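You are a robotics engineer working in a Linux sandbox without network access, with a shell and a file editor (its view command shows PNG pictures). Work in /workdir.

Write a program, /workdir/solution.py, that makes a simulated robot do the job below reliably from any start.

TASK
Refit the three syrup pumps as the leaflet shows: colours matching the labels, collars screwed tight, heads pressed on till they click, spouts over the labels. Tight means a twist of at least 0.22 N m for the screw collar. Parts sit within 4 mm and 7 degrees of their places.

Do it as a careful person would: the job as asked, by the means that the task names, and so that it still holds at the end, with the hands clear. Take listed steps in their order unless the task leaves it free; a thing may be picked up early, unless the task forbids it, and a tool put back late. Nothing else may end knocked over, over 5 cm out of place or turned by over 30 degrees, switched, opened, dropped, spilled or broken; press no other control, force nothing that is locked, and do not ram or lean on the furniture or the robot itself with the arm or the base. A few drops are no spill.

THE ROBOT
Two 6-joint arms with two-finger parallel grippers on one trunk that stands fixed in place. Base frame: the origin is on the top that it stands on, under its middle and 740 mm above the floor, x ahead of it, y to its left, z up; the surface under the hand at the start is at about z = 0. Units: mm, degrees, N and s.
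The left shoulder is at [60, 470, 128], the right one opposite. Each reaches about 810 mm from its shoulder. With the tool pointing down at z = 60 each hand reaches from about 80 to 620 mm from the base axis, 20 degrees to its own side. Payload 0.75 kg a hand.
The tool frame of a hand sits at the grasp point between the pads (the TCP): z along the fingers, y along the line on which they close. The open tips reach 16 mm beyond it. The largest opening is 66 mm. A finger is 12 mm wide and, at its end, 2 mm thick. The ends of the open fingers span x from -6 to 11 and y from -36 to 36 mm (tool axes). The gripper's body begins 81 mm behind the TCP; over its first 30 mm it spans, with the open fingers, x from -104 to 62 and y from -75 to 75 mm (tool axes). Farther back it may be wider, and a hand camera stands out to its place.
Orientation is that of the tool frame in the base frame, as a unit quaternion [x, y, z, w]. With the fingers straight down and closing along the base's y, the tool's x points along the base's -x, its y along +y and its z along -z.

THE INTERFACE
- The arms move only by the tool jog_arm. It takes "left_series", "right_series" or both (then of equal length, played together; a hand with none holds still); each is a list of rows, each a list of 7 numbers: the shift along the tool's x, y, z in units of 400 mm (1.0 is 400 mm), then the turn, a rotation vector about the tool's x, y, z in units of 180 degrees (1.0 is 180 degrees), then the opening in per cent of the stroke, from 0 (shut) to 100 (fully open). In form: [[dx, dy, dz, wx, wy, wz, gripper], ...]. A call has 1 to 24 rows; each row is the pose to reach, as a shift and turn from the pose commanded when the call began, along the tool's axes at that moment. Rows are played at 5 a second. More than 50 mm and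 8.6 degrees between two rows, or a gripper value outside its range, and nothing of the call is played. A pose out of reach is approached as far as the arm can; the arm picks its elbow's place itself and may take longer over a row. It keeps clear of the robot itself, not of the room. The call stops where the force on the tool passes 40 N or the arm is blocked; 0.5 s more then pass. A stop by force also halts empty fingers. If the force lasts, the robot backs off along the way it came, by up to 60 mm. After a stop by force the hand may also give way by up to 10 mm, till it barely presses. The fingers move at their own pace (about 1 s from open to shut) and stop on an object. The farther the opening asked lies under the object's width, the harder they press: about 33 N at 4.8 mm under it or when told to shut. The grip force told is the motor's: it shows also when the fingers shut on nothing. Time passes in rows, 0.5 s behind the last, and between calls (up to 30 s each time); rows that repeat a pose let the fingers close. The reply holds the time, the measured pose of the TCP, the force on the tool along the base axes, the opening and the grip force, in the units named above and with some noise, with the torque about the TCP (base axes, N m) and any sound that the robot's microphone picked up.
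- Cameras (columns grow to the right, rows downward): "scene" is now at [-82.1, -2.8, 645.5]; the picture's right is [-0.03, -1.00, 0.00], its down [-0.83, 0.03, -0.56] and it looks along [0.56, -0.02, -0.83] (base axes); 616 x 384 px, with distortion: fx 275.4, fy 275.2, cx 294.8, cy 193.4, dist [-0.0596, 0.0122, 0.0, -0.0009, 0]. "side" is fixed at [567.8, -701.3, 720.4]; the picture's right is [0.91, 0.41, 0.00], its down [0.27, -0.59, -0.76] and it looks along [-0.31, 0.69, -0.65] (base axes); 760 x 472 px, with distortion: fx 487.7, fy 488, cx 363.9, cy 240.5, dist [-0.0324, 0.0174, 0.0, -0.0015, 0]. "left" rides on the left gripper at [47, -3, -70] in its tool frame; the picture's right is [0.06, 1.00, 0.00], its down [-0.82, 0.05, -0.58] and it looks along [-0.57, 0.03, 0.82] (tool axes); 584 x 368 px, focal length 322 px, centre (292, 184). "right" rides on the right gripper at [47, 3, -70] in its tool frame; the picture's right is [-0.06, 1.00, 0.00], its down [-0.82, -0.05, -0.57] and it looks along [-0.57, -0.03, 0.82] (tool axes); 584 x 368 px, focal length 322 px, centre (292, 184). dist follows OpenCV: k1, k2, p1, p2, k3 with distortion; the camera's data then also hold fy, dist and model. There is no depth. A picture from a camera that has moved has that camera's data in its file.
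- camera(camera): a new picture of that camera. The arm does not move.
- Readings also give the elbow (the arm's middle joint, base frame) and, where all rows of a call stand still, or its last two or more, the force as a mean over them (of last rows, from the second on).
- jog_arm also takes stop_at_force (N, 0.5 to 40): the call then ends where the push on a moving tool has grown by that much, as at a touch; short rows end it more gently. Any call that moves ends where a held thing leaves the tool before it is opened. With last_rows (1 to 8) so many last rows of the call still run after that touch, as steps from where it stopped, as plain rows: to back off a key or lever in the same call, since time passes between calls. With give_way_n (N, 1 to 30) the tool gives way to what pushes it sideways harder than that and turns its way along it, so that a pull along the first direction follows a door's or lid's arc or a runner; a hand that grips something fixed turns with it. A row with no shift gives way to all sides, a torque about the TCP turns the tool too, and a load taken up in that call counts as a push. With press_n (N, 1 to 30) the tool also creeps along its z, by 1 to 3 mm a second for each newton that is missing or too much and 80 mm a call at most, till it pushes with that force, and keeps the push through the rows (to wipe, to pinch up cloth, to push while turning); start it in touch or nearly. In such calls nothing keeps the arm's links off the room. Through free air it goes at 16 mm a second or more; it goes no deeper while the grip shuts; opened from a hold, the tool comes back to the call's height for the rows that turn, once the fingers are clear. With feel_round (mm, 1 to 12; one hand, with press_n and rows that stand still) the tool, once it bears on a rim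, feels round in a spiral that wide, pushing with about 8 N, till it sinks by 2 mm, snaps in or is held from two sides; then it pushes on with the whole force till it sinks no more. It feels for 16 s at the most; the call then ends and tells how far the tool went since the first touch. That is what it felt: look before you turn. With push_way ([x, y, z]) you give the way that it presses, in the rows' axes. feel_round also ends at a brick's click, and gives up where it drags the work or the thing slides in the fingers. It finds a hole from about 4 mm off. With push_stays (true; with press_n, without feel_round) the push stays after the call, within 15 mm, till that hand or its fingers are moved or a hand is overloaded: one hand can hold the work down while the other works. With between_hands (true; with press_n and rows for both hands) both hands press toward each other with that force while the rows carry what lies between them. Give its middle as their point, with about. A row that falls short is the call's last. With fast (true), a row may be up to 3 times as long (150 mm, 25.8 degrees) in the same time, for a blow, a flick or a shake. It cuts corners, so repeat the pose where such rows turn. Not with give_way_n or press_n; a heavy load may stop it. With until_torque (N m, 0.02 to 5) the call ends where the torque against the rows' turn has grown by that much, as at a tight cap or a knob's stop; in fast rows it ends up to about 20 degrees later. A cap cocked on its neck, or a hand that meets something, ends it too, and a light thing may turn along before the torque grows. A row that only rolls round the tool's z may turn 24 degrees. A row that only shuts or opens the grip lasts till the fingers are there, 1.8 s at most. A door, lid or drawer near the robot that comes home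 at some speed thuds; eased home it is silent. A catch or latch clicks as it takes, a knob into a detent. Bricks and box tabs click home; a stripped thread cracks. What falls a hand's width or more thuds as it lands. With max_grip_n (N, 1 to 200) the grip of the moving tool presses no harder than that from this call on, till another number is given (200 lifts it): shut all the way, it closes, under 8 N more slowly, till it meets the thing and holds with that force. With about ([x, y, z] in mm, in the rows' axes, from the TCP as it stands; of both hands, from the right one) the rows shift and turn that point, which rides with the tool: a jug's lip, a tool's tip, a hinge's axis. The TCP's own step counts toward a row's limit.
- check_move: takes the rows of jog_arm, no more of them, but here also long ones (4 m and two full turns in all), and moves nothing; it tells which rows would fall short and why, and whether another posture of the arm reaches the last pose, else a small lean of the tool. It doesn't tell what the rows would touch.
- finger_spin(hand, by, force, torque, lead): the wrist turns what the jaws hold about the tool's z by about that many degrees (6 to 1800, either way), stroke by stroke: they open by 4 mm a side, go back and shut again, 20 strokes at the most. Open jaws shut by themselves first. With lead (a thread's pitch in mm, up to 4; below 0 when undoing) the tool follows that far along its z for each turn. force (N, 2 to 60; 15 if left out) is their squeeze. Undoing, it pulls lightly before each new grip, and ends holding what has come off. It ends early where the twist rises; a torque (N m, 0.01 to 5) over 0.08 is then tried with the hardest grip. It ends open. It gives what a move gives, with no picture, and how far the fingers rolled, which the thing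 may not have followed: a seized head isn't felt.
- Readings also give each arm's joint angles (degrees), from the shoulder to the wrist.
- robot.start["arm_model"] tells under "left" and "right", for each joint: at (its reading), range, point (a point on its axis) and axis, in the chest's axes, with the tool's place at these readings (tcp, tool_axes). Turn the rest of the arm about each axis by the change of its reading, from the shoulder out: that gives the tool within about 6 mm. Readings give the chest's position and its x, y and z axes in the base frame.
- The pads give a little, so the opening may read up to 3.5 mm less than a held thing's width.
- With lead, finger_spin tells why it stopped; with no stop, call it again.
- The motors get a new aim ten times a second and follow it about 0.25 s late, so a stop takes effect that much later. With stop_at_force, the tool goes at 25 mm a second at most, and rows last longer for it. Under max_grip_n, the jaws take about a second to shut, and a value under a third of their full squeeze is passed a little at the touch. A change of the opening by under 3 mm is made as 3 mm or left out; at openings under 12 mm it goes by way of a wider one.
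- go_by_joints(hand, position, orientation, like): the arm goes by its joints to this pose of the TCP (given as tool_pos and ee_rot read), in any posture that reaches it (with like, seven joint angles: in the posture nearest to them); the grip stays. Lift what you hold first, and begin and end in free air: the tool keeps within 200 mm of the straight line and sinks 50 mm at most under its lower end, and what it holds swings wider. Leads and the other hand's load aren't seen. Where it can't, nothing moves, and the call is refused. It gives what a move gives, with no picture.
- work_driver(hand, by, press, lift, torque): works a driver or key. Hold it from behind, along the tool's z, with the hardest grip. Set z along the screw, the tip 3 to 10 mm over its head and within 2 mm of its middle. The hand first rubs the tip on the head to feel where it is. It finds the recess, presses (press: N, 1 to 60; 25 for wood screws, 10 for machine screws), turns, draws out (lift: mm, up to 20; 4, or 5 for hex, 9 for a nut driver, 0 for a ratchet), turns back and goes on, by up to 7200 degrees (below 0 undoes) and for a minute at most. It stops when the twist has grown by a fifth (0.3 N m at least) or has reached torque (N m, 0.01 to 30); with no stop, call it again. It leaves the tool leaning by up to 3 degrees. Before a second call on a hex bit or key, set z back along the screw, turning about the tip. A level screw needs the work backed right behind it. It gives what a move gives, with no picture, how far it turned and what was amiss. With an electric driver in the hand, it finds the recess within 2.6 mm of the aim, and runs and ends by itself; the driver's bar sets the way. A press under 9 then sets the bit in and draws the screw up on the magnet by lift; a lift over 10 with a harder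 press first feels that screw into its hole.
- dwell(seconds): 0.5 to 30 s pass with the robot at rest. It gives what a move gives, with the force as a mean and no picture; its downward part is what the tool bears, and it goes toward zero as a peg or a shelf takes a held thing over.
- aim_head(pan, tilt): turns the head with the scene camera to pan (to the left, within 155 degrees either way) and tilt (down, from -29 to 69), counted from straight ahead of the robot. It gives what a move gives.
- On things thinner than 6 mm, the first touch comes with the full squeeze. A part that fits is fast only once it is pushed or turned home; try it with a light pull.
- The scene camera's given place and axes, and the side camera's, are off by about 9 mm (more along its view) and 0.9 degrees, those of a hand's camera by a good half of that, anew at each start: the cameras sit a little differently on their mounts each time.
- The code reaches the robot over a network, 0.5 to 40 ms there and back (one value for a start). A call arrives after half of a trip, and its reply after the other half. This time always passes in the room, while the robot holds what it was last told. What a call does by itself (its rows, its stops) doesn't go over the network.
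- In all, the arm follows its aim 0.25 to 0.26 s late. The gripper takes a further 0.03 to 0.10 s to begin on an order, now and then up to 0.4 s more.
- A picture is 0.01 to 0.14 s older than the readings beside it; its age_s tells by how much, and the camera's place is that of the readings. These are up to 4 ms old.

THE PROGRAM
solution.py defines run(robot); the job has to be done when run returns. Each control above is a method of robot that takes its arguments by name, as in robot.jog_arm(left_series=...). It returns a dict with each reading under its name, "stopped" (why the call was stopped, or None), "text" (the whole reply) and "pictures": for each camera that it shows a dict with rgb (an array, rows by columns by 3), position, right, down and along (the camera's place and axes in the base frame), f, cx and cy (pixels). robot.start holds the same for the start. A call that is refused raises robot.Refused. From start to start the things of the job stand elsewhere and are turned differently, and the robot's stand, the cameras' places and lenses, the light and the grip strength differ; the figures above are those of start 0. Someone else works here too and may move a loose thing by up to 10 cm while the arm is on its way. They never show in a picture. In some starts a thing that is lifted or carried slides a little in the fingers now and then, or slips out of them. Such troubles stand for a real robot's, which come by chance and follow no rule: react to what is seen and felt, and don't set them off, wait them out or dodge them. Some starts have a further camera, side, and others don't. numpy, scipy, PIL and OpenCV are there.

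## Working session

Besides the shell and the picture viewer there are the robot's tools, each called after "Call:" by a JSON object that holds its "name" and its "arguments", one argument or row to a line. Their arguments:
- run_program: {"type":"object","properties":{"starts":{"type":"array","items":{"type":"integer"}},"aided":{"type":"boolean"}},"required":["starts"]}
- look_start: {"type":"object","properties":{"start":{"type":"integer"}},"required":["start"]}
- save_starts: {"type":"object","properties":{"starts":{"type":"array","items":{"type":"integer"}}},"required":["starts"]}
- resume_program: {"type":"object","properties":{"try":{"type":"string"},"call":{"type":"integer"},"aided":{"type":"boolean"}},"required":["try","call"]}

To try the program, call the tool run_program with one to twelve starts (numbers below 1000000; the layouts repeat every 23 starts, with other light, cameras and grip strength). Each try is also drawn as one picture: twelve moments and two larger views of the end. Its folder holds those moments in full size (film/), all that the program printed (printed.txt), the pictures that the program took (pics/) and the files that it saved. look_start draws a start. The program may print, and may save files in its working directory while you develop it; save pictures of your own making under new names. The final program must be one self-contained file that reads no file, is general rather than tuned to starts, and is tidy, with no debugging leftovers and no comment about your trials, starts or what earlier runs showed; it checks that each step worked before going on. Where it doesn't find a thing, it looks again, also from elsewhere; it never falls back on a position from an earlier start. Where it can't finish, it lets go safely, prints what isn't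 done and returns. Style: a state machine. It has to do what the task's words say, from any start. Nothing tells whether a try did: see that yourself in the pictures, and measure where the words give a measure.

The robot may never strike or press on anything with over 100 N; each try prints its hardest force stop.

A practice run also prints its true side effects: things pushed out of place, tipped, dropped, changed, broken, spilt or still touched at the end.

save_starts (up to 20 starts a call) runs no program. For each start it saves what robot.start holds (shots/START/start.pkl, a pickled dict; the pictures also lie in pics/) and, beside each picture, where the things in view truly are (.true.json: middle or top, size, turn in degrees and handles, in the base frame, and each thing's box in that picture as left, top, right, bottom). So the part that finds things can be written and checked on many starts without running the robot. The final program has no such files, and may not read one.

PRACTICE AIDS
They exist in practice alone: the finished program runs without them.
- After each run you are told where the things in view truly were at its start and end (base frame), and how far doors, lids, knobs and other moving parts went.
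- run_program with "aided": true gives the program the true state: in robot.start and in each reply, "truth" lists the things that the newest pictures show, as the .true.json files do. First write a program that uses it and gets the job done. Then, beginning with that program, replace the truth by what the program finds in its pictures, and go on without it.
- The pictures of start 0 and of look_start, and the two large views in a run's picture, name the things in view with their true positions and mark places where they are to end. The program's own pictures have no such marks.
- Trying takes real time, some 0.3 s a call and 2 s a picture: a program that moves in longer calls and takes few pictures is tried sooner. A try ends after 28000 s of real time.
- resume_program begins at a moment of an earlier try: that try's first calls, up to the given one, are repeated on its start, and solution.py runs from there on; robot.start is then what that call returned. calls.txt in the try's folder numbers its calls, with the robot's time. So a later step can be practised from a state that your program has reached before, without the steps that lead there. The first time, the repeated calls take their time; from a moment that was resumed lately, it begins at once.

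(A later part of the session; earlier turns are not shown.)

```bash
cd /workdir && cat src/14_shapes.py src/16_calib.py src/18_room.py
```

```text
# ---------------------------------------------------------------- the shapes of things

COLOURS = ("orange", "green", "pink")
NECKS = {"orange": np.array([0, 90.0, 0]), "green": np.zeros(3), "pink": np.array([0, -90.0, 0])}
STATION_HALF = np.array([50.5, 140.5])      # the labels are on its -x side
STATION_TOP = 101.0
DISC_RADIUS = 30.6
NECK_TOP = 118.0


def box_edges(half, height, count):
    corners = [np.r_[half * sign, height] for sign in ([1, 1], [-1, 1], [-1, -1], [1, -1])]
    return np.vstack([line_edge(a, b, unit(a + b) * [1, 1, 0], count)
                      for a, b in zip(corners, corners[1:] + corners[:1])])


def station_shape(eye):
    discs = [(circle_edge(NECKS[c] + STATION_TOP * UP, DISC_RADIUS, 70), c) for c in COLOURS]
    return discs + [(box_edges(STATION_HALF, STATION_TOP, 25), None)]


def bare_station_shape(eye):
    rims = [circle_edge(NECKS[c] + NECK_TOP * UP, radius, 30) for c in COLOURS for radius in (11.0, 16.1)]
    return station_shape(eye) + [(np.vstack(rims), None)]


def finger_shape(gap):
    """The outline of both fingers as the hand's camera sees it, in the tool frame."""
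    lines = [((8.2, 1.06, 16), (13.25, 12.79, -10), (1, 0, 0.2), 25),
             ((6.5, -0.07, 15.25), (-2, -0.11, 15.22), (0, -1, 0), 10),
             ((-1.31, -0.17, 16), (-18.3, 4.53, -30), (0, -1, 0), 30)]
    one = np.vstack([line_edge(*line) for line in lines])
    one[:, 0, 1] += gap / 2
    return lambda eye: [(np.vstack([one, one * [1, -1, 1]]), "dark")]


FINGER_HULL = np.array([[8.4, 0.6, 16.3], [-1.6, -0.4, 16.3], [22, 33, -55], [-28, 7, -55], [-28, 45, -55]])


def hide_fingers(view, tool, gap):
    for sign in (1, -1):
        view.hide(tool((FINGER_HULL + [0, gap / 2, 0]) * [1, sign, 1]))


class Solid:
    """A turned part: its profile runs from the foot to the top as (radius, height), about its own z."""

    def __init__(self, profile, tone, bores=(), spout=(), ribbed=False):
        self.radii, self.heights = np.array(profile, float).T
        self.tone, self.bores, self.spout = tone, bores, spout
        self.height, self.middle, self.lowest = self.heights[-1], self.heights[-1] / 2 * UP, 0.0
        slopes = np.arctan2(np.diff(self.radii), np.diff(self.heights))
        self.sharp = np.r_[True, (abs(np.diff(slopes)) > rad(40)) | ribbed, True]
        levels = np.union1d(self.heights, np.arange(self.heights[0], self.height, 10))
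        self.skin = np.vstack([circle_edge(z * UP, self.radii[abs(self.heights - z) < 0.1].max(
            initial=np.interp(z, self.heights, self.radii)), 8)[:, 0] for z in levels]
            + [np.linspace(a, b, 5) for a, b, _ in spout])

    def above(self, lowest, tone):
        """The same part where it shows only above some height."""
        shown = copy.copy(self)
        shown.lowest, shown.tone = lowest, tone
        return shown

    def __call__(self, eye):
        corners = list(zip(self.radii, self.heights))
        edges = [circle_edge(z * UP, r, int(12 + 2.5 * r)) for r, z in itertools.compress(corners, self.sharp)]
        edges += [circle_edge(z * UP, r, int(12 + 2.5 * r)) for r, z in self.bores]
        for (r0, z0), (r1, z1) in zip(corners, corners[1:]):
            if z1 - z0 > 3:
                edges += flanks(eye, Pose(z0 * UP), r0, r1, z1 - z0)
        for a, b, radius in self.spout:
            edges += flanks(eye, pointing(a, b), radius, radius, norm(np.subtract(b, a)))
        edges = np.vstack(edges)
        edges = edges[edges[:, 0, 2] >= self.lowest]
        near = edges[:, 0] + 0.5 * edges[:, 2]
        steps = np.arange(-70, 70, 0.7)
        ray = near[:, None] + unit(near - eye)[:, None] * steps[:, None]
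        within = norm(ray[..., :2], axis=2) < np.interp(ray[..., 2], self.heights, self.radii, 0, 0)
        shown, backed = ~within[:, steps < -0.5].any(1), within[:, steps >= -0.5].any(1)
        return [(edges[shown & ~backed], self.tone), (edges[shown & backed], None)]


def pointing(a, b):
    """A frame at a with its z toward b, for points in the x-z plane."""
    return Pose(a, rot_y(np.arctan2(b[0] - a[0], b[2] - a[2])))


def flanks(eye, foot, r0, r1, length):
    """The two outline edges of a cone that rises along the z of foot."""
    eye = foot.inverse()(eye)
    cosine = (r0 + (r1 - r0) * eye[2] / length) / max(norm(eye[:2]), 1e-6)
    if abs(cosine) > 0.9:
        return []
    edges = []
    for sign in (1, -1):
        out = rot_z(np.arctan2(eye[1], eye[0]) + sign * np.arccos(cosine))[:, 0]
        edges.append(line_edge(foot(r0 * out), foot(r1 * out + length * UP), foot.axes @ out, int(length / 1.5) + 1))
    return edges


class Boxes:
    """The outline of a blue holder made of boxes, each given by two opposite corners."""

    def __init__(self, *boxes):
        self.low, self.high = np.sort(np.array(boxes, float), 1).transpose(1, 0, 2)
        edges = []
        for low, high in zip(self.low, self.high):
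            for axis, signs in itertools.product(range(3), itertools.product((-1, 1), repeat=2)):
                outward, along = np.insert(signs, axis, 0), np.eye(3)[axis] * (high - low) / 2
                middle = (low + high + outward * (high - low)) / 2
                edges.append(line_edge(middle - along, middle + along, unit(outward), int(norm(along) / 3)))
        self.edges = np.vstack(edges)

    def __call__(self, eye):
        edges = self.edges.copy()
        across = unit(np.cross(edges[:, 1], edges[:, 0] - eye))
        edges[:, 2] = across * np.sign(np.sum(across * edges[:, 2], 1, keepdims=True))
        rays = (edges[:, 0] + 0.5 * edges[:, 2] - eye)[:, None] + 1e-9
        crossings = np.sort([(self.low - eye) / rays, (self.high - eye) / rays], 0)
        return [(edges[(crossings[0].max(2) > crossings[1].min(2)).all(1)], "blue")]


PAD = np.array([3.2, 0.0, 11.0])        # the middle between the pads, in the tool frame


class Grip:
    """A round stretch of a part for the pads to close on: a frame with z along it, and the gap that it leaves."""

    def __init__(self, height, width, aside=0.0):
        self.frame, self.width = Pose([aside, 0, height], rot_y(np.pi / 2 * bool(aside))), width


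class Kind:
    """A sort of part.
    grips: the first is for fitting it, and the others are for picking it up after a fall.
    lift: how far it has to rise to be clear of its holder.
    heights: where over the table its foot meets the pump, where it is let go, and where it ends.
    rests: the tilts and spins at which it may come to rest on a level surface.
    sunk: up to what height it is hidden in a holder and on the pump.
    least: the likeness that it shows at the least."""

    def __init__(self, name, shape, grips=(None,), lift=35.0, heights=(0, 0, 0), rests=(), sunk=0.0, least=0.43):
        self.name, self.shape, self.lift, self.least = name, shape, lift, least
        self.grip, *self.other_grips = grips
        self.entry, self.release, self.seat = heights
        self.rests = [self.resting(rot_y(rad(tilt)) @ rot_z(rad(spin))) for tilt, spin in rests]
        self.cue, self.depth_spread = (by_tone, 0.2) if shape.tone == "wire" else (by_grain, 1.0)
        self.stored, self.seated = shape.above(sunk, shape.tone or "not blue"), shape.above(sunk, shape.tone)

    def resting(self, axes):
        """Poses all round in which the part rests over the origin, as it does with these axes."""
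        shape = self.shape
        at = -axes @ shape.middle * [1, 1, 0] - (shape.skin @ axes[2]).min() * UP
        count = int(norm(shape.skin - shape.middle, axis=1).max()) if shape.spout or abs(axes[2, 2]) < 0.9 else 1
        return [Pose(axes=rot_z(2 * np.pi * k / count)) * Pose(at, axes) for k in range(count)]


SPOUT = [((12, 0, 16.5), (41.7, 0, 15.5), 3.4), ((41.7, 0, 15.5), (48.5, 0, 9), 3.4)]
COILS = Solid([(7.0, z) for z in np.linspace(0.5, 39.5, 14)], None, ribbed=True)
NECK = Kind("neck", Solid([(16.1, STATION_TOP), (16.1, NECK_TOP)], None, [(11, NECK_TOP)]))
BARREL = Kind("barrel", Solid([(3.8, 0), (3.8, 38), (10.5, 48), (10.5, 88), (15.1, 88), (15.1, 90.4), (11, 90.4),
                               (11, 108)], None, [(9.5, 108)]),
              [Grip(100.5, 21), Grip(72, 21), Grip(56, 21), Grip(27, 7)],
              lift=106, heights=(118, 30, 30), rests=[(83, 0)], sunk=87.9, least=0.48)
SPRING = Kind("spring", Solid([(7.5, 0.5), (7.5, 39.5)], "wire"), [Grip(32, 13.7), Grip(10, 13.7)],
              lift=45, heights=(138, 118, 88), rests=[(0, 0), (90, 0)], least=0.35)
PLUNGERS = {c: Kind(c + " plunger", Solid([(7.7, 0.6), (7.7, 9), (5.05, 9), (5.05, 49.4), (3.95, 52)], c, [(2.3, 52)]),
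                    [Grip(43, 8.8), Grip(21, 8.8), Grip(5, 14.5)],
                    heights=(138, 128, 128), rests=[(0, 0), (94, 0)], sunk=9.5) for c in COLOURS}
COLLAR = Kind("collar", Solid([(20.6, 0), (20.6, 19.5), (15, 20.5), (13.6, 36)], "dark", [(6, 36), (17.5, 0)]),
              [Grip(30.5, 28.6), Grip(8, 40.3)],
              heights=(180, 115, 106), rests=[(0, 0), (90, 0), (112, 0), (180, 0)])
HEADS = {c: Kind(c + " head", Solid([(12.5, 0), (12.5, 18.4), (14.45, 22.4), (13, 24)], c, [(5.3, 0)], SPOUT),
                 [Grip(20, 27.3), Grip(5, 24), Grip(16, 6, aside=32)],
                 heights=(181, 177, 170), rests=[(0, 0), (84, 78), (84, -78), (180, 0)]) for c in COLOURS}

BARREL_TOP = BARREL.shape.above(93, None)


def coils_in_barrel(eye):
    """What shows of a seated spring through the barrel's mouth, in the barrel's frame."""
    edges = np.vstack([circle_edge((SPRING.seat - BARREL.seat + z) * UP, 7, 40) for z in np.arange(16, 40, 3)])
    rays = eye - edges[:, 0]
    at_mouth = edges[:, 0] + rays * (BARREL.shape.height - edges[:, 0, 2:]) / rays[:, 2:]
    return [(edges[norm(at_mouth[:, :2], axis=1) < 6.5], None)]


class Holder:
    """The stand or the board: its outline, its size, and its slots with the kinds that each may hold."""

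    def __init__(self, name, shape, slots):
        self.name, self.shape, self.slots = name, shape, slots
        self.top = shape.high[:, 2].max()
        self.kinds = {kind for _, kind in slots}


STAND = Holder("stand", Boxes([(-95, -42, 0), (95, 42, 6)], [(-94.5, -21.5, 88.5), (94.5, 21.5, 100)],
                              [(87, -20, 0), (93, 20, 90)], [(-87, -20, 0), (-93, 20, 90)]),
               [((x, 0, 12), BARREL) for x in (-60, 0, 60)])
BOARD = Holder("board", Boxes([(-95, -55, 0), (95, 55, 13)]),
               [((x, y, 13 if kind is SPRING else 5), kind)
                for x in (-60, 0, 60) for y in (-30, 30) for kind in (SPRING, *PLUNGERS.values())])


# ---------------------------------------------------------------- calibration of an arm on the station

# spreads of: joint offsets, the base's shift and tilt, the camera's shift and turn on its mount
CALIBRATION_SPREAD = np.r_[rad([3, 1, 1, 3, 2, 3]), 20, 20, 4, rad([0.4, 0.4, 0.01]), 7, 7, 7, rad([0.5, 0.5, 0.5])]
POSE_NOISE = np.diag(np.r_[[0.2] * 3, rad([0.1] * 3)] ** 2)


class Calibration:
    """What lies between an arm's readings and the truth, learned from its camera's views of known shapes."""

    def __init__(self, kin):
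        self.kin = kin
        self.nominal_mounts = []
        self.sightings = []
        self.fingers = None
        self.x = np.zeros(len(CALIBRATION_SPREAD))

    def note_mount(self, joints, reported):
        mount = self.kin.forward(joints).inverse() * reported
        self.nominal_mounts.append(np.r_[mount.at, vec_of(mount.axes)])
        middle = np.median(self.nominal_mounts, 0)
        self.nominal = Pose(middle[:3], rot_of(middle[3:]))
        self.apply(self.x)

    def apply(self, x):
        values = x * CALIBRATION_SPREAD
        self.x, self.offsets = x, values[:6]
        self.base = Pose(self.kin.shoulder).moved(values[6:12]) * Pose(-self.kin.shoulder)
        self.mount = self.nominal.moved(values[12:])

    def joints_of(self, reported, joints):
        """The joint readings, refined by the camera pose that came with a picture."""
        weights = np.repeat([1.0, 200.0], 3)
        jac = weights[:, None] * self.kin.jacobian(joints)
        miss = weights * self.kin.forward(joints).twist_to(reported * self.nominal.inverse())
        return joints + np.linalg.solve(jac.T @ jac + 100 * np.eye(6), jac.T @ miss)

    def tool(self, joints):
        return self.base * self.kin.forward(joints + self.offsets)

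    @staticmethod
    def sighting(view, fit):
        """A fitted pose in the camera's frame, with the matrix that turns a miss into standard deviations."""
        turn = np.kron(np.eye(2), view.pose.axes.T)
        seen = view.pose.inverse() * fit.pose
        lever = np.eye(6)
        lever[:3, 3:] = np.cross(seen.at, np.eye(3))
        covariance = turn @ fit.covariance @ turn.T + lever @ POSE_NOISE @ lever.T
        return seen, np.linalg.inv(np.linalg.cholesky(covariance))

    def solve(self, station):
        joints = [self.joints_of(reported, joints) for reported, joints, _, _ in self.sightings]

        def misses(x):
            self.apply(x)
            pairs = [((self.tool(q) * self.mount).inverse() * station, *rest)
                     for q, (_, _, *rest) in zip(joints, self.sightings)]
            if self.fingers:
                pairs.append((self.mount.inverse(), *self.fingers))
            each = [whiten @ expected.twist_to(seen) for expected, seen, whiten in pairs]
            return np.concatenate([x] + [miss / (1 + miss @ miss / 50) ** 0.25 for miss in each])

        result = least_squares(misses, self.x, method="lm", xtol=1e-4, ftol=1e-5)
        self.apply(result.x)
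        return np.sqrt(np.mean(result.fun ** 2))


def coarse_station(view, station, reach):
    """The station's pose, swung about the camera so that its three discs cover their colours."""
    shifts = np.array(list(itertools.product(range(-reach, reach + 1, 1 + reach // 40), repeat=2)))
    score = np.zeros(len(shifts))
    for colour in COLOURS:
        for radius, sign in ((DISC_RADIUS - 5, 1), (DISC_RADIUS + 6, -1)):
            ring = station(circle_edge(NECKS[colour] + STATION_TOP * UP, radius, 20)[:, 0])
            score += sign * sample(view.tone(colour), view.project(ring) + shifts[:, None]).mean(1)
    right, down = shifts[np.argmax(score)] / view.focal
    return view.pose * Pose(axes=rot_of([-down, right, 0])) * view.pose.inverse() * station


# ---------------------------------------------------------------- what stands in the way

def block(pose, half, bottom, top, radius=0.0):
    """A rectangle, widened by a radius and raised from bottom to top in its own frame."""
    return np.r_[pose.at, pose.axes.ravel(), np.ones(2) * half, bottom, top, radius]


def post(place, radius, top):
    return block(Pose([place[0], place[1], 0]), 0, -100, top, radius)


class Obstacles:
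    """Named groups of blocks."""

    def __init__(self):
        self.groups = {}

    def put(self, name, *blocks):
        self.groups[name] = blocks
        self.blocks = np.array([one for group in self.groups.values() for one in group])
        self.names = [name for name, group in self.groups.items() for _ in group]

    def distances(self, points, spared=()):
        """For each block that isn't spared, a row with its distances from these points."""
        blocks = self.blocks[[name not in spared for name in self.names]]
        local = (points - blocks[:, None, :3]) @ blocks[:, 3:12].reshape(-1, 3, 3)
        half_x, half_y, bottom, top, radius = blocks[:, 12:].T[:, :, None]
        x, y, z = abs(local[..., 0]) - half_x, abs(local[..., 1]) - half_y, local[..., 2]
        return beyond(beyond(x, y) - radius, np.maximum(z - top, bottom - z))

    def gaps(self, balls, spared=()):
        """For each block that isn't spared, its distance from the nearest of these balls."""
        return (self.distances(balls[:, :3], spared) - balls[:, 3]).min(1)

    def in_sight(self, eye, points, beginning):
        """Which of the points no block hides from the eye, leaving out the beginning of the way from each."""
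        rays = points + unit(eye - points) * np.arange(beginning, beginning + 130, 10)[:, None, None]
        return (self.distances(rays.reshape(-1, 3)).min(0) > 0).reshape(-1, len(points)).all(0)


def beyond(a, b):
    """The distance from a corner, given those from its two sides; negative inside."""
    return np.hypot(np.maximum(a, 0), np.maximum(b, 0)) + np.minimum(np.maximum(a, b), 0)


def balls(a, b, radius, count):
    """A row of balls as (x, y, z, radius); the arms' bodies are made of these."""
    return np.c_[np.linspace(a, b, count), np.linspace(*np.ones(2) * radius, count)]


def ball_gap(a, b):
    return (cdist(a[:, :3], b[:, :3]) - a[:, 3:] - b[:, 3]).min()


FINGER_BALLS = np.vstack([balls((6, 1.5, 13), (15, 17, -45), (3, 10), 7),
                          balls((0.5, 1.5, 13), (-17, 17, -45), (3, 10), 7), balls((-10, 20, -65), (8, 20, -65), 16, 2)])
HAND_BALLS = np.vstack([balls((-16, -60, -95), (-16, 60, -95), 17, 7), balls((12, -60, -95), (12, 60, -95), 17, 7),
                        balls((-82, 0, -114), (-45, 0, -112), (28, 20), 3), balls((50, 0, -76), (40, 0, -95), 20, 2),
                        balls((0, 0, -135), (0, 0, -200), 38, 3)])
MAST_BALLS = balls((0, 0, 70), (-82, 0, 640), 24, 24)
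SIDE_WALLS = 593.0


def hand_balls(tool, gap):
    finger = FINGER_BALLS + [0, gap / 2, 0, 0]
    hand = np.vstack([finger, finger * [1, -1, 1, 1], HAND_BALLS])
    return np.c_[tool(hand[:, :3]), hand[:, 3]]


def blocks_of(kind, pose):
    shape = kind.shape
    stretches = zip(shape.radii, shape.radii[1:], shape.heights, shape.heights[1:])
    return ([block(pose, 0, z0, z1, max(r0, r1)) for r0, r1, z0, z1 in stretches if z1 - z0 > 2]
            + [block(pose * pointing(a, b), 0, 0, norm(np.subtract(b, a)), radius) for a, b, radius in shape.spout])
```

```bash
cd /workdir && cat src/20_arm.py src/30_cell.py
```

```text
# ---------------------------------------------------------------- moving one arm

FRICTION = rad([0.20, 0.16, 0.48, 0.06, 0.16, 0.22])     # how far each joint trails its command
SHOULDER_FRICTION = rad([0, 0.0012, 0, 0, 0, 0])         # and how much farther for each mm of the wrist's reach
SAG = rad([0.0, 0.8, 0.6, 0.0, 0.0, 0.0])
COMPLIANCE = rad([0.22, 0.22, 0.22, 0.55, 0.55, 0.55]) / 1000     # per N mm
STROKE = 66.0
TUCKED = rad([0, -22, 88, 0, 112, 0])
SPREAD = 18.0                               # how much wider than a part the fingers open
AIM = unit(np.array([-0.39, 0.0, 0.92]))    # the hand camera's line of sight just past the fingertips


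class Setback(Exception):
    """A step did not work out."""


class Arm:
    """One arm. Poses are true poses: the readings, corrected by what calibration has found."""

    def __init__(self, robot, side):
        self.robot, self.side = robot, side
        self.kin = Kinematics(robot.start, side)
        self.calibration = Calibration(self.kin)
        self.lead = np.zeros(6)
        self.opening = STROKE
        self.held, self.width, self.load = None, 0.0, np.zeros((0, 3))
        self.shunned = []       # postures that have not worked out
        self.read(robot.start)
        self.lens = View(robot.start["pictures"][side])
        self.calibration.note_mount(self.joints, self.lens.pose)

    def read(self, reply):
        coarse = rad(np.array(reply[self.side + "_joint angles"])[JOINTS])
        jac = self.kin.jacobian(coarse)[:3]
        miss = np.array(reply[self.side + "_tool_pos"]) - self.kin.forward(coarse).at
        self.joints = coarse + np.linalg.solve(jac.T @ jac + np.eye(6) * 4e4, jac.T @ miss)
        self.gap = reply[self.side + "_finger_gap"]
        self.force = np.array(reply[self.side + "_wrist_force"])
        self.twist = -np.array(reply[self.side + "_torque"]) @ self.kin.forward(self.joints).axes[:, 2]
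        self.stopped, self.text = reply.get("stopped"), reply.get("text", "")

    def pose(self):
        return self.calibration.tool(self.joints)

    def solve(self, tool):
        q = self.kin.inverse(self.calibration.base.inverse() * tool)
        if q is None or self.kin.margin(q - self.calibration.offsets) < rad(1.5):
            return None
        return q - self.calibration.offsets

    def body(self, q, gap, loaded=True):
        """The balls of the hand with its load, of the forearm, and of the upper arm."""
        tcp, axes, (shoulder, _, elbow, wrist, _, _), joint_axes = self.kin.frames(q + self.calibration.offsets)
        load = Pose(tcp, axes)(self.load if loaded else self.load[:0])
        hand = np.vstack([hand_balls(Pose(tcp, axes), gap), np.c_[load, np.ones(len(load))]])
        crook = shoulder + rot_of(-joint_axes[1] * np.arctan2(UPPER_ARM[0], UPPER_ARM[2])) @ unit(elbow - shoulder) * 300
        parts = hand, balls(elbow, wrist, 32, 7), balls(shoulder, crook, (45, 32), 7)
        return [np.c_[self.calibration.base(part[:, :3]), part[:, 3]] for part in parts]

    def mounted(self, view, tool, gap):
        """The view as this hand's camera has it from a tool pose, with the fingers in its way."""
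        view.tool, view.pose, view.clear = tool, tool * self.calibration.mount, np.ones_like(view.clear)
        hide_fingers(view, tool, gap)
        return view

    def look(self):
        view = View(self.robot.camera(camera=self.side)["pictures"][self.side])
        view.arm, view.reported = self, view.pose
        self.calibration.note_mount(self.joints, view.reported)
        return self.mounted(view, self.calibration.tool(self.calibration.joints_of(view.reported, self.joints)), self.gap)

    def outlook(self):
        """What the camera can see past the fingers and their load, in the tool frame."""
        view = self.mounted(copy.copy(self.lens), Pose(), max(self.gap, self.opening))
        view.hide(self.load)
        return view

    def friction(self, q):
        return FRICTION + SHOULDER_FRICTION * norm((self.kin.frames(q)[2][3] - self.kin.shoulder)[:2])

    def jog(self, rows, **options):
        rows = [[*row, 100 * self.opening / STROKE] for row in np.array(rows, float).tolist()]
        self.read(self.robot.jog_arm(**{self.side + "_series": rows}, **options))

    def play(self, path, pressing=False, **options):
        """One call through a list of joint vectors, each joint led by its friction."""
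        command = self.joints + self.lead - SAG
        into = self.kin.forward(command).inverse()
        rows, last, before = [], self.joints, self.joints
        lead = np.clip(self.lead, -self.friction(last), self.friction(last))
        for q in path:
            moving = abs(q - last) > rad(0.025)
            lead, last = np.where(moving, self.friction(q) * np.sign(q - last), lead), np.where(moving, q, last)
            for between in self.spaced(command, [q + lead - SAG], 48, 8.3):
                step = into * self.kin.forward(between)
                rows.append([*(step.at / 400), *(vec_of(step.axes) / np.pi)])
            command = q + lead - SAG
        self.jog(rows, **options)
        behind, friction = command + SAG - self.joints, self.friction(self.joints)
        if self.stopped:
            self.lead = np.zeros(6)
        elif pressing:
            self.lead = behind
        else:
            sliding = (self.joints - before) * np.sign(lead) > rad(0.12)
            self.lead = np.where(sliding, lead, np.clip(behind, -friction, friction))

    def spaced(self, start, corners, length, turn=6.0):
        """The joint-space path through the corners, cut into steps of this length and turn at most."""
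        path = []
        for a, b in zip([start] + corners[:-1], corners):
            moves = [self.kin.jacobian(a + (b - a) * s) @ (b - a) for s in np.linspace(0, 1, 2 + int(4 * norm(b - a)))]
            count = int(max(max(norm(move[:3]) / length, norm(move[3:]) / rad(turn)) for move in moves)) + 1
            path += [a + (b - a) * (k + 1) / count for k in range(count)]
        return path

    def follow(self, path):
        for k in range(0, len(path), 19):
            self.play(path[k:k + 19] + path[k:k + 19][-1:])
            if "left the tool" in self.text:
                raise Setback(f"the {self.side} hand lost its load")
            if self.stopped or "out of reach" in self.text:
                self.shunned += [self.joints, path[-1]]
                raise Setback(f"the {self.side} arm didn't get there: {self.stopped or 'out of reach'}")

    def line(self, tool, step):
        """Joint vectors along the straight line to a tool pose."""
        start = self.pose()
        twist = start.twist_to(tool)
        count = int(max(norm(twist[:3]) / step, norm(twist[3:]) / rad(5))) + 1
        path = [self.solve(start.moved(twist * (k + 1) / count)) for k in range(count)]
        if any(q is None for q in path) or abs(np.diff([self.joints] + path, axis=0)).max() > rad(45):
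            raise Setback(f"the {self.side} arm can't reach along a line")
        return path

    def glide(self, tool, step=10.0):
        self.follow(self.line(tool, step))

    def land(self, tool, point=PAD, tolerance=1.0):
        """Glide slowly, and again while a point of the tool is off its place."""
        for _ in range(3):
            self.glide(tool, 4)
            if norm((tool(point) - self.pose()(point)) * [1, 1, 0.4]) < tolerance:
                return

    def probe(self, tool, force):
        """Glide until a touch with this force; tells whether there was one."""
        path = self.line(tool, 5)
        for k in range(0, len(path), 20):
            self.play(path[k:k + 20], stop_at_force=force)
            if self.stopped:
                return True
        return False

    def press(self, point, force):
        """Press straight down with a point of the tool, which is in touch; then ease off. Tells whether it clicked."""
        q = self.joints
        bend = COMPLIANCE * (self.kin.jacobian(q + self.calibration.offsets, point)[:3].T @ (-force * UP))
        self.play([q + bend * share for share in (0.2, 0.4, 0.6, 0.8, 1, 1, 1)], pressing=True)
        heard = self.text
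        self.play([self.joints] * 2)
        return any(sound in heard + self.text for sound in ("snap", "click"))

    def roll(self, by, sink=0.0, step=8.0, **options):
        """Turn about the tool's z by some degrees, while sinking along it."""
        count = int(abs(by) / step) + 1
        shares = np.r_[np.arange(1, count + 1) / count, 1]
        self.jog(np.outer(shares, [0, 0, sink / 400, 0, 0, by / 180]), **options)
        self.lead[5] = self.friction(self.joints)[5] * np.sign(by) * self.kin.signs[5]

    def rolled(self):
        return deg(self.joints[5] * self.kin.signs[5])

    def grip(self, opening):
        """Move the fingers alone."""
        self.opening, before = opening, self.joints
        self.jog(np.zeros((3, 6)))
        self.lead = self.lead + before - self.joints

    def close_on(self, width):
        """Shut the fingers; tells whether they have met something of this width."""
        self.width = width
        self.grip(0)
        return self.holds()

    def holds(self):
        return -4.5 < self.gap - self.width < 3.5 and self.gap > 2

    def hold(self, kind, pose):
        """Record the pose in the tool frame of the part that is held."""
        self.held, self.load = pose, pose(kind.shape.skin)

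    def let_go(self):
        self.held, self.load = None, self.load[:0]
        if self.opening < self.gap + 5:
            self.grip(min(max(self.gap, self.width) + SPREAD, STROKE))


# ---------------------------------------------------------------- both arms about the station

def best_of(choices, cost):
    """The least cost and its choice; (inf, None) if there is no finite one."""
    return min([(np.inf, None)] + [(cost(choice), choice) for choice in choices], key=first)


class Cell:
    """Both arms, the station and other obstacles, and ways between these."""

    def __init__(self, robot):
        self.robot = robot
        self.arms = [Arm(robot, side) for side in ("left", "right")]
        self.obstacles, self.leaflet = Obstacles(), Obstacles()
        self.obstacles.put("table", block(Pose(), 5000, -100, 0))
        self.obstacles.put("robot", post((0, 0), 52, 75), *[post(arm.kin.shoulder, 104, 22) for arm in self.arms])
        self.parked = {arm: np.vstack([MAST_BALLS, *arm.body(TUCKED, STROKE)]) for arm in self.arms}
        self.station = None
        self.fitted = {colour: [NECK] for colour in COLOURS}
        self.head_mount = Pose()
        self.random = np.random.default_rng(0)

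    def other(self, arm):
        return self.arms[arm is self.arms[0]]

    def clearances(self, arm, q, gap, spared=(), loaded=True, others=None):
        """The arm's distances from the obstacles and the robot, and that from where a leaflet may stand."""
        hand, forearm, upper = arm.body(q, gap, loaded)
        moving = np.vstack([hand, forearm])
        everything = np.vstack([moving, upper])
        own = np.vstack([upper, balls(arm.kin.shoulder * [1, 1, 0.2], arm.kin.shoulder * [1, 1, 0.7], 62, 3)])
        return (np.r_[self.obstacles.gaps(moving, spared), ball_gap(hand, own) - 44,
                      ball_gap(moving, self.parked[self.other(arm)] if others is None else others),
                      2 * (SIDE_WALLS - abs(everything[:, 1]) - everything[:, 3]).min()],
                self.leaflet.gaps(hand)[0] if self.station else np.inf)

    def unease(self, arm, tool, gap, spared=(), least=0.0, loaded=False):
        """How awkward a tool pose is; infinite if it is out of reach or collides."""
        q = arm.solve(tool)
        if q is None:
            return np.inf
        clearances, leaflet = self.clearances(arm, q, gap, spared, loaded)
        if clearances.min() < least:
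            return np.inf
        return (np.sum(np.maximum(0, least + 20 - clearances) ** 2) / 100 + max(0, 10 - leaflet) / 15
                + max(0, 8 - deg(arm.kin.margin(q))) / 3 + max(0, 45 - deg(q[2])) / 10
                + (q[3] / rad(35)) ** 2 + (q[5] / rad(130)) ** 2
                + sum(4 * np.exp(-(norm(q - shunned) / rad(30)) ** 2) for shunned in arm.shunned))

    def travel(self, arm, goal, margin=15.0):
        """Go to a posture through free air, by the first way that is clear."""
        other, gap = self.other(arm), max(arm.gap, arm.opening)
        others = np.vstack([MAST_BALLS, *other.body(other.joints, max(other.gap, other.opening))])

        def slack(q):
            clearances, leaflet = self.clearances(arm, q, gap, others=others)
            return np.r_[clearances, leaflet + margin]

        def tucked(q, share):
            return q + (TUCKED - q) * [0, 1, 1, 1, 1, 0] * share

        def free(vias):
            path = arm.spaced(arm.joints, vias + [goal], 12)
            for k in self.random.permutation(len(path)):
                near = [gaps - 1.5 + 0.15 * 12 * steps for gaps, steps in zip(ends, (k + 1, len(path) - 1 - k))]
                if (slack(path[k]) < np.minimum(np.minimum(*near), margin)).any():
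                    return False
            return True

        ends = slack(arm.joints), slack(goal)
        ways = [[tucked(arm.joints + (goal - arm.joints) * at, share) for at in places] for share, places in (
            (0, ()), (0.15, (0.5,)), (0.15, (0, 1)), (0.3, (0.5,)), (0.3, (0, 1)), (0.6, (0, 1)), (1, (0, 1)))]
        for attempt in range(300):
            vias = ways[attempt] if attempt < len(ways) else [
                tucked(q, self.random.random()) + self.random.normal(0, 0.2, 6) for q in (arm.joints, goal)]
            if all(arm.kin.margin(q) > rad(2) for q in vias) and free(vias):
                return arm.follow(arm.spaced(arm.joints, vias + [goal], 36))
        raise Setback(f"the {arm.side} arm has no free way")

    def park(self, arm):
        if abs(arm.joints - TUCKED).max() > rad(5):
            self.travel(arm, TUCKED)

    def go(self, arm, tool, alone=True):
        """Bring the tool to a pose; unless both are needed, with the other arm out of the way."""
        q = arm.solve(tool)
        if q is None:
            raise Setback(f"the {arm.side} arm can't reach")
        if alone:
            self.park(self.other(arm))
        self.travel(arm, q)

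    def withdraw(self, arm):
        """Rise until the hand and its load are clear of everything."""
        for height in range(0, 140, 10):
            q = arm.solve(raised(arm.pose(), height))
            if q is not None and self.clearances(arm, q, arm.gap)[0].min() > 12:
                return arm.glide(raised(arm.pose(), height), 6) if height else None

    def viewpoint(self, arm, target, distance, axes):
        """The tool pose from which the camera has the target before it at this distance."""
        return Pose(target - axes @ (AIM * distance + arm.calibration.mount.at), axes)

    def look_at(self, points, distance, beginning=35.0, unlike=(), tilts=(-15, 0, 20)):
        """A picture of these points, by the arm that sees them best and from another side than some other views.
        None if there is no such viewpoint. What is as near to the points as beginning doesn't count as hiding them."""
        def cost(choice):
            arm, tool = choice
            unease = self.unease(arm, tool, STROKE, least=12)
            if unease == np.inf:
                return unease
            eye = tool(arm.calibration.mount.at)
            shown = self.obstacles.in_sight(eye, points, beginning) & outlooks[arm].showing(tool.inverse()(points))
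            alike = [ramp(unit(eye - target) @ unit(view.pose.at - target), 0.7, 1) for view in unlike]
            return (unease + 15 * (1 - shown.mean()) + 10 * sum(alike) + 0.5 * abs(arm.solve(tool) - arm.joints).max()
                    if shown.mean() > 0.3 else np.inf)

        target = points.mean(0)
        outlooks = {arm: arm.mounted(copy.copy(arm.lens), Pose(), STROKE) for arm in self.arms}
        _, choice = best_of([(arm, self.viewpoint(arm, target, distance, tool_down(rad(yaw), rad(tilt))))
                             for arm in self.arms for yaw in range(0, 360, 20) for tilt in tilts], cost)
        if choice:
            arm, tool = choice
            arm.opening = STROKE
            try:
                self.go(arm, tool)
                return arm.look()
            except Setback as setback:
                print(f"look_at: {setback}")
                self.withdraw(arm)

    def scene_view(self):
        for arm in self.arms:
            self.park(arm)
        view = View(self.robot.camera(camera="scene")["pictures"]["scene"])
        view.pose = view.pose * self.head_mount
        for arm in self.arms:
            view.hide_balls(np.vstack(arm.body(arm.joints, STROKE)))
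        return view

    def find_station(self):
        """Look for the station with the head camera, in other directions too if need be."""
        for pan in (None, 0, 45, -45):
            if pan is not None:
                self.robot.aim_head(pan=pan, tilt=55)
            view = self.scene_view()
            finds = [scan(view, station_shape, turned(Pose(place), 180, 5), grid(25, 5))
                     for place in peaks(view, "green", STATION_TOP, DISC_RADIUS, 3)]
            score, pose = max(finds, key=first, default=(0, None))
            if score > 0.3:
                return self.set_station(Fit([view], station_shape, pose, freedom((10, 10, 0), (0, 0, 5)), (4, 3, 2)).pose)
        raise Setback("the station is nowhere to be seen")

    def past_pumps(self, view):
        """A copy of a view in which the robot and what stands on the station are hidden."""
        view = view.fork()
        view.hide_balls(np.vstack([MAST_BALLS, [0, 0, 30, 55]] + [np.r_[arm.kin.shoulder[:2], 40, 75] for arm in self.arms]))
        for arm in self.arms:
            if arm is not view.arm:
                view.hide_balls(np.vstack(arm.body(arm.joints, arm.gap)))
        for colour, kinds in self.fitted.items():
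            for kind in kinds:
                skin = self.seat(colour, kind.seat)(kind.shape.skin)
                view.hide(skin[skin[:, 2] >= STATION_TOP - 2])
        return view

    def hide_station(self, view):
        view.hide(self.station(np.array(list(itertools.product(*zip(-STATION_HALF - 2, STATION_HALF + 2), (0, STATION_TOP))))))

    def track_station(self, view):
        """Correct the station's place from a hand's view; tells whether it is still about there."""
        view = self.past_pumps(view)
        _, pose = scan(view, station_shape, [Pose(self.station.at * [1, 1, 0], self.station.axes)], grid(9, 1.5))
        fit = Fit([view], station_shape, pose, freedom((3, 3, 1), (0, 0, 1)), (5, 3, 2, 2))
        note("station", fit.count, fit.quality, self.station.twist_to(fit.pose) * [1, 1, 1, 0, 0, 57.3])
        if fit.count > 30 and fit.quality > 0.3:
            self.set_station(fit.pose)
            return True
        return False

    def set_station(self, pose):
        self.station = pose
        self.obstacles.put("station", block(pose, STATION_HALF + 3, -100, STATION_TOP))
        self.leaflet.put("leaflet", block(pose * Pose([215, -50, 130], rot_y(rad(-60))), (160, 280), -999, 0))
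        for colour, kinds in self.fitted.items():
            self.obstacles.put(colour, *[one for kind in kinds for one in blocks_of(kind, self.seat(colour, kind.seat))])

    def seat(self, colour, height):
        """A part's pose on a pump, with its foot at this height and its x over the label."""
        return self.station * Pose(NECKS[colour] + height * UP, rot_z(np.pi))

    def calibration_postures(self, arm, count):
        """Postures that see the station, as unlike each other as may be; the first one sees it from afar."""
        heading = bearing(self.station.at - arm.kin.shoulder)
        choices = []
        for _ in range(600):
            y, yaw, tilt, lean, roll, distance = self.random.uniform([-70, -60, -5, -10, -45, 170], [70, 60, 35, 10, 45, 290])
            axes = tool_down(heading + rad(yaw), rad(tilt)) @ rot_of([rad(lean), 0, 0]) @ rot_z(rad(roll))
            tool = self.viewpoint(arm, self.station([0, y, NECK_TOP]), distance, axes)
            q = arm.solve(tool)
            if q is not None and arm.kin.margin(q) > rad(4):
                clearances, leaflet = self.clearances(arm, q, STROKE)
                if clearances.min() > 45 and leaflet > 0:
                    choices.append((q, distance - abs(y)))
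        if len(choices) < count:
            raise Setback(f"the {arm.side} arm can't look at the station")
        postures = np.array([q for q, _ in choices])
        chosen = [int(np.argmax([overview for _, overview in choices]))]
        while len(chosen) < count:
            apart = norm((postures[:, None] - postures[chosen]) / postures.std(0), axis=2).min(1)
            chosen.append(int(np.argmax(apart)))
        order = chosen[:1]
        while len(order) < count:
            order.append(min(set(chosen) - set(order), key=lambda k: abs(postures[k] - postures[order[-1]]).max()))
        return postures[order]

    def calibrate(self, arm):
        """Learn how far the arm and its camera are from their readings, from many views of the station."""
        calibration, pictures = arm.calibration, []
        self.park(self.other(arm))
        for q in self.calibration_postures(arm, 14):
            self.travel(arm, q, 40)
            view = arm.look()
            view.clear[:] = 1
            pictures.append(view.rgb)
            fit = Fit([view], bare_station_shape, coarse_station(view, self.station, 90), freedom(30, 8), (12, 8, 5, 3, 2, 2))
            if fit.count > 120 and fit.quality > 0.4:
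                calibration.sightings.append((view.reported, arm.joints, *calibration.sighting(view, fit)))
                calibration.solve(self.station)
        if len(calibration.sightings) < 8:
            raise Setback(f"the {arm.side} camera doesn't see the station well enough")
        view.develop(np.quantile(pictures, 0.7, axis=0))
        view.pose = calibration.mount
        fit = Fit([view], finger_shape(arm.gap), Pose(), freedom(3, 1))
        if fit.quality > 0.6:
            calibration.fingers = calibration.sighting(view, fit)
        rest = calibration.solve(self.station)
        note("calibrated", arm.side, len(calibration.sightings), fit.quality, rest, deg(calibration.offsets))

    def anchor(self):
        """Put the station where the two calibrated arms say that it stands, and set the head camera right by it."""
        seen = [arm.calibration.base(arm.kin.shoulder) for arm in self.arms]
        true = [arm.kin.shoulder for arm in self.arms]
        turn = rot_z(wrap(bearing(true[0] - true[1]) - bearing(seen[0] - seen[1])))
        self.set_station(Pose((np.mean(true, 0) - turn @ np.mean(seen, 0)) * [1, 1, 0], turn) * self.station)
        for arm in self.arms:
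            arm.calibration.solve(self.station)
        view = self.scene_view()
        fit = Fit([view], bare_station_shape, coarse_station(view, self.station, 20), freedom(10, 1), (5, 3, 2, 2))
        if fit.quality > 0.3:
            self.head_mount = self.head_mount * view.pose.inverse() * self.station * fit.pose.inverse() * view.pose
        note("anchored", self.station.at, deg(bearing(self.station.axes[:, 0])), fit.quality)
```

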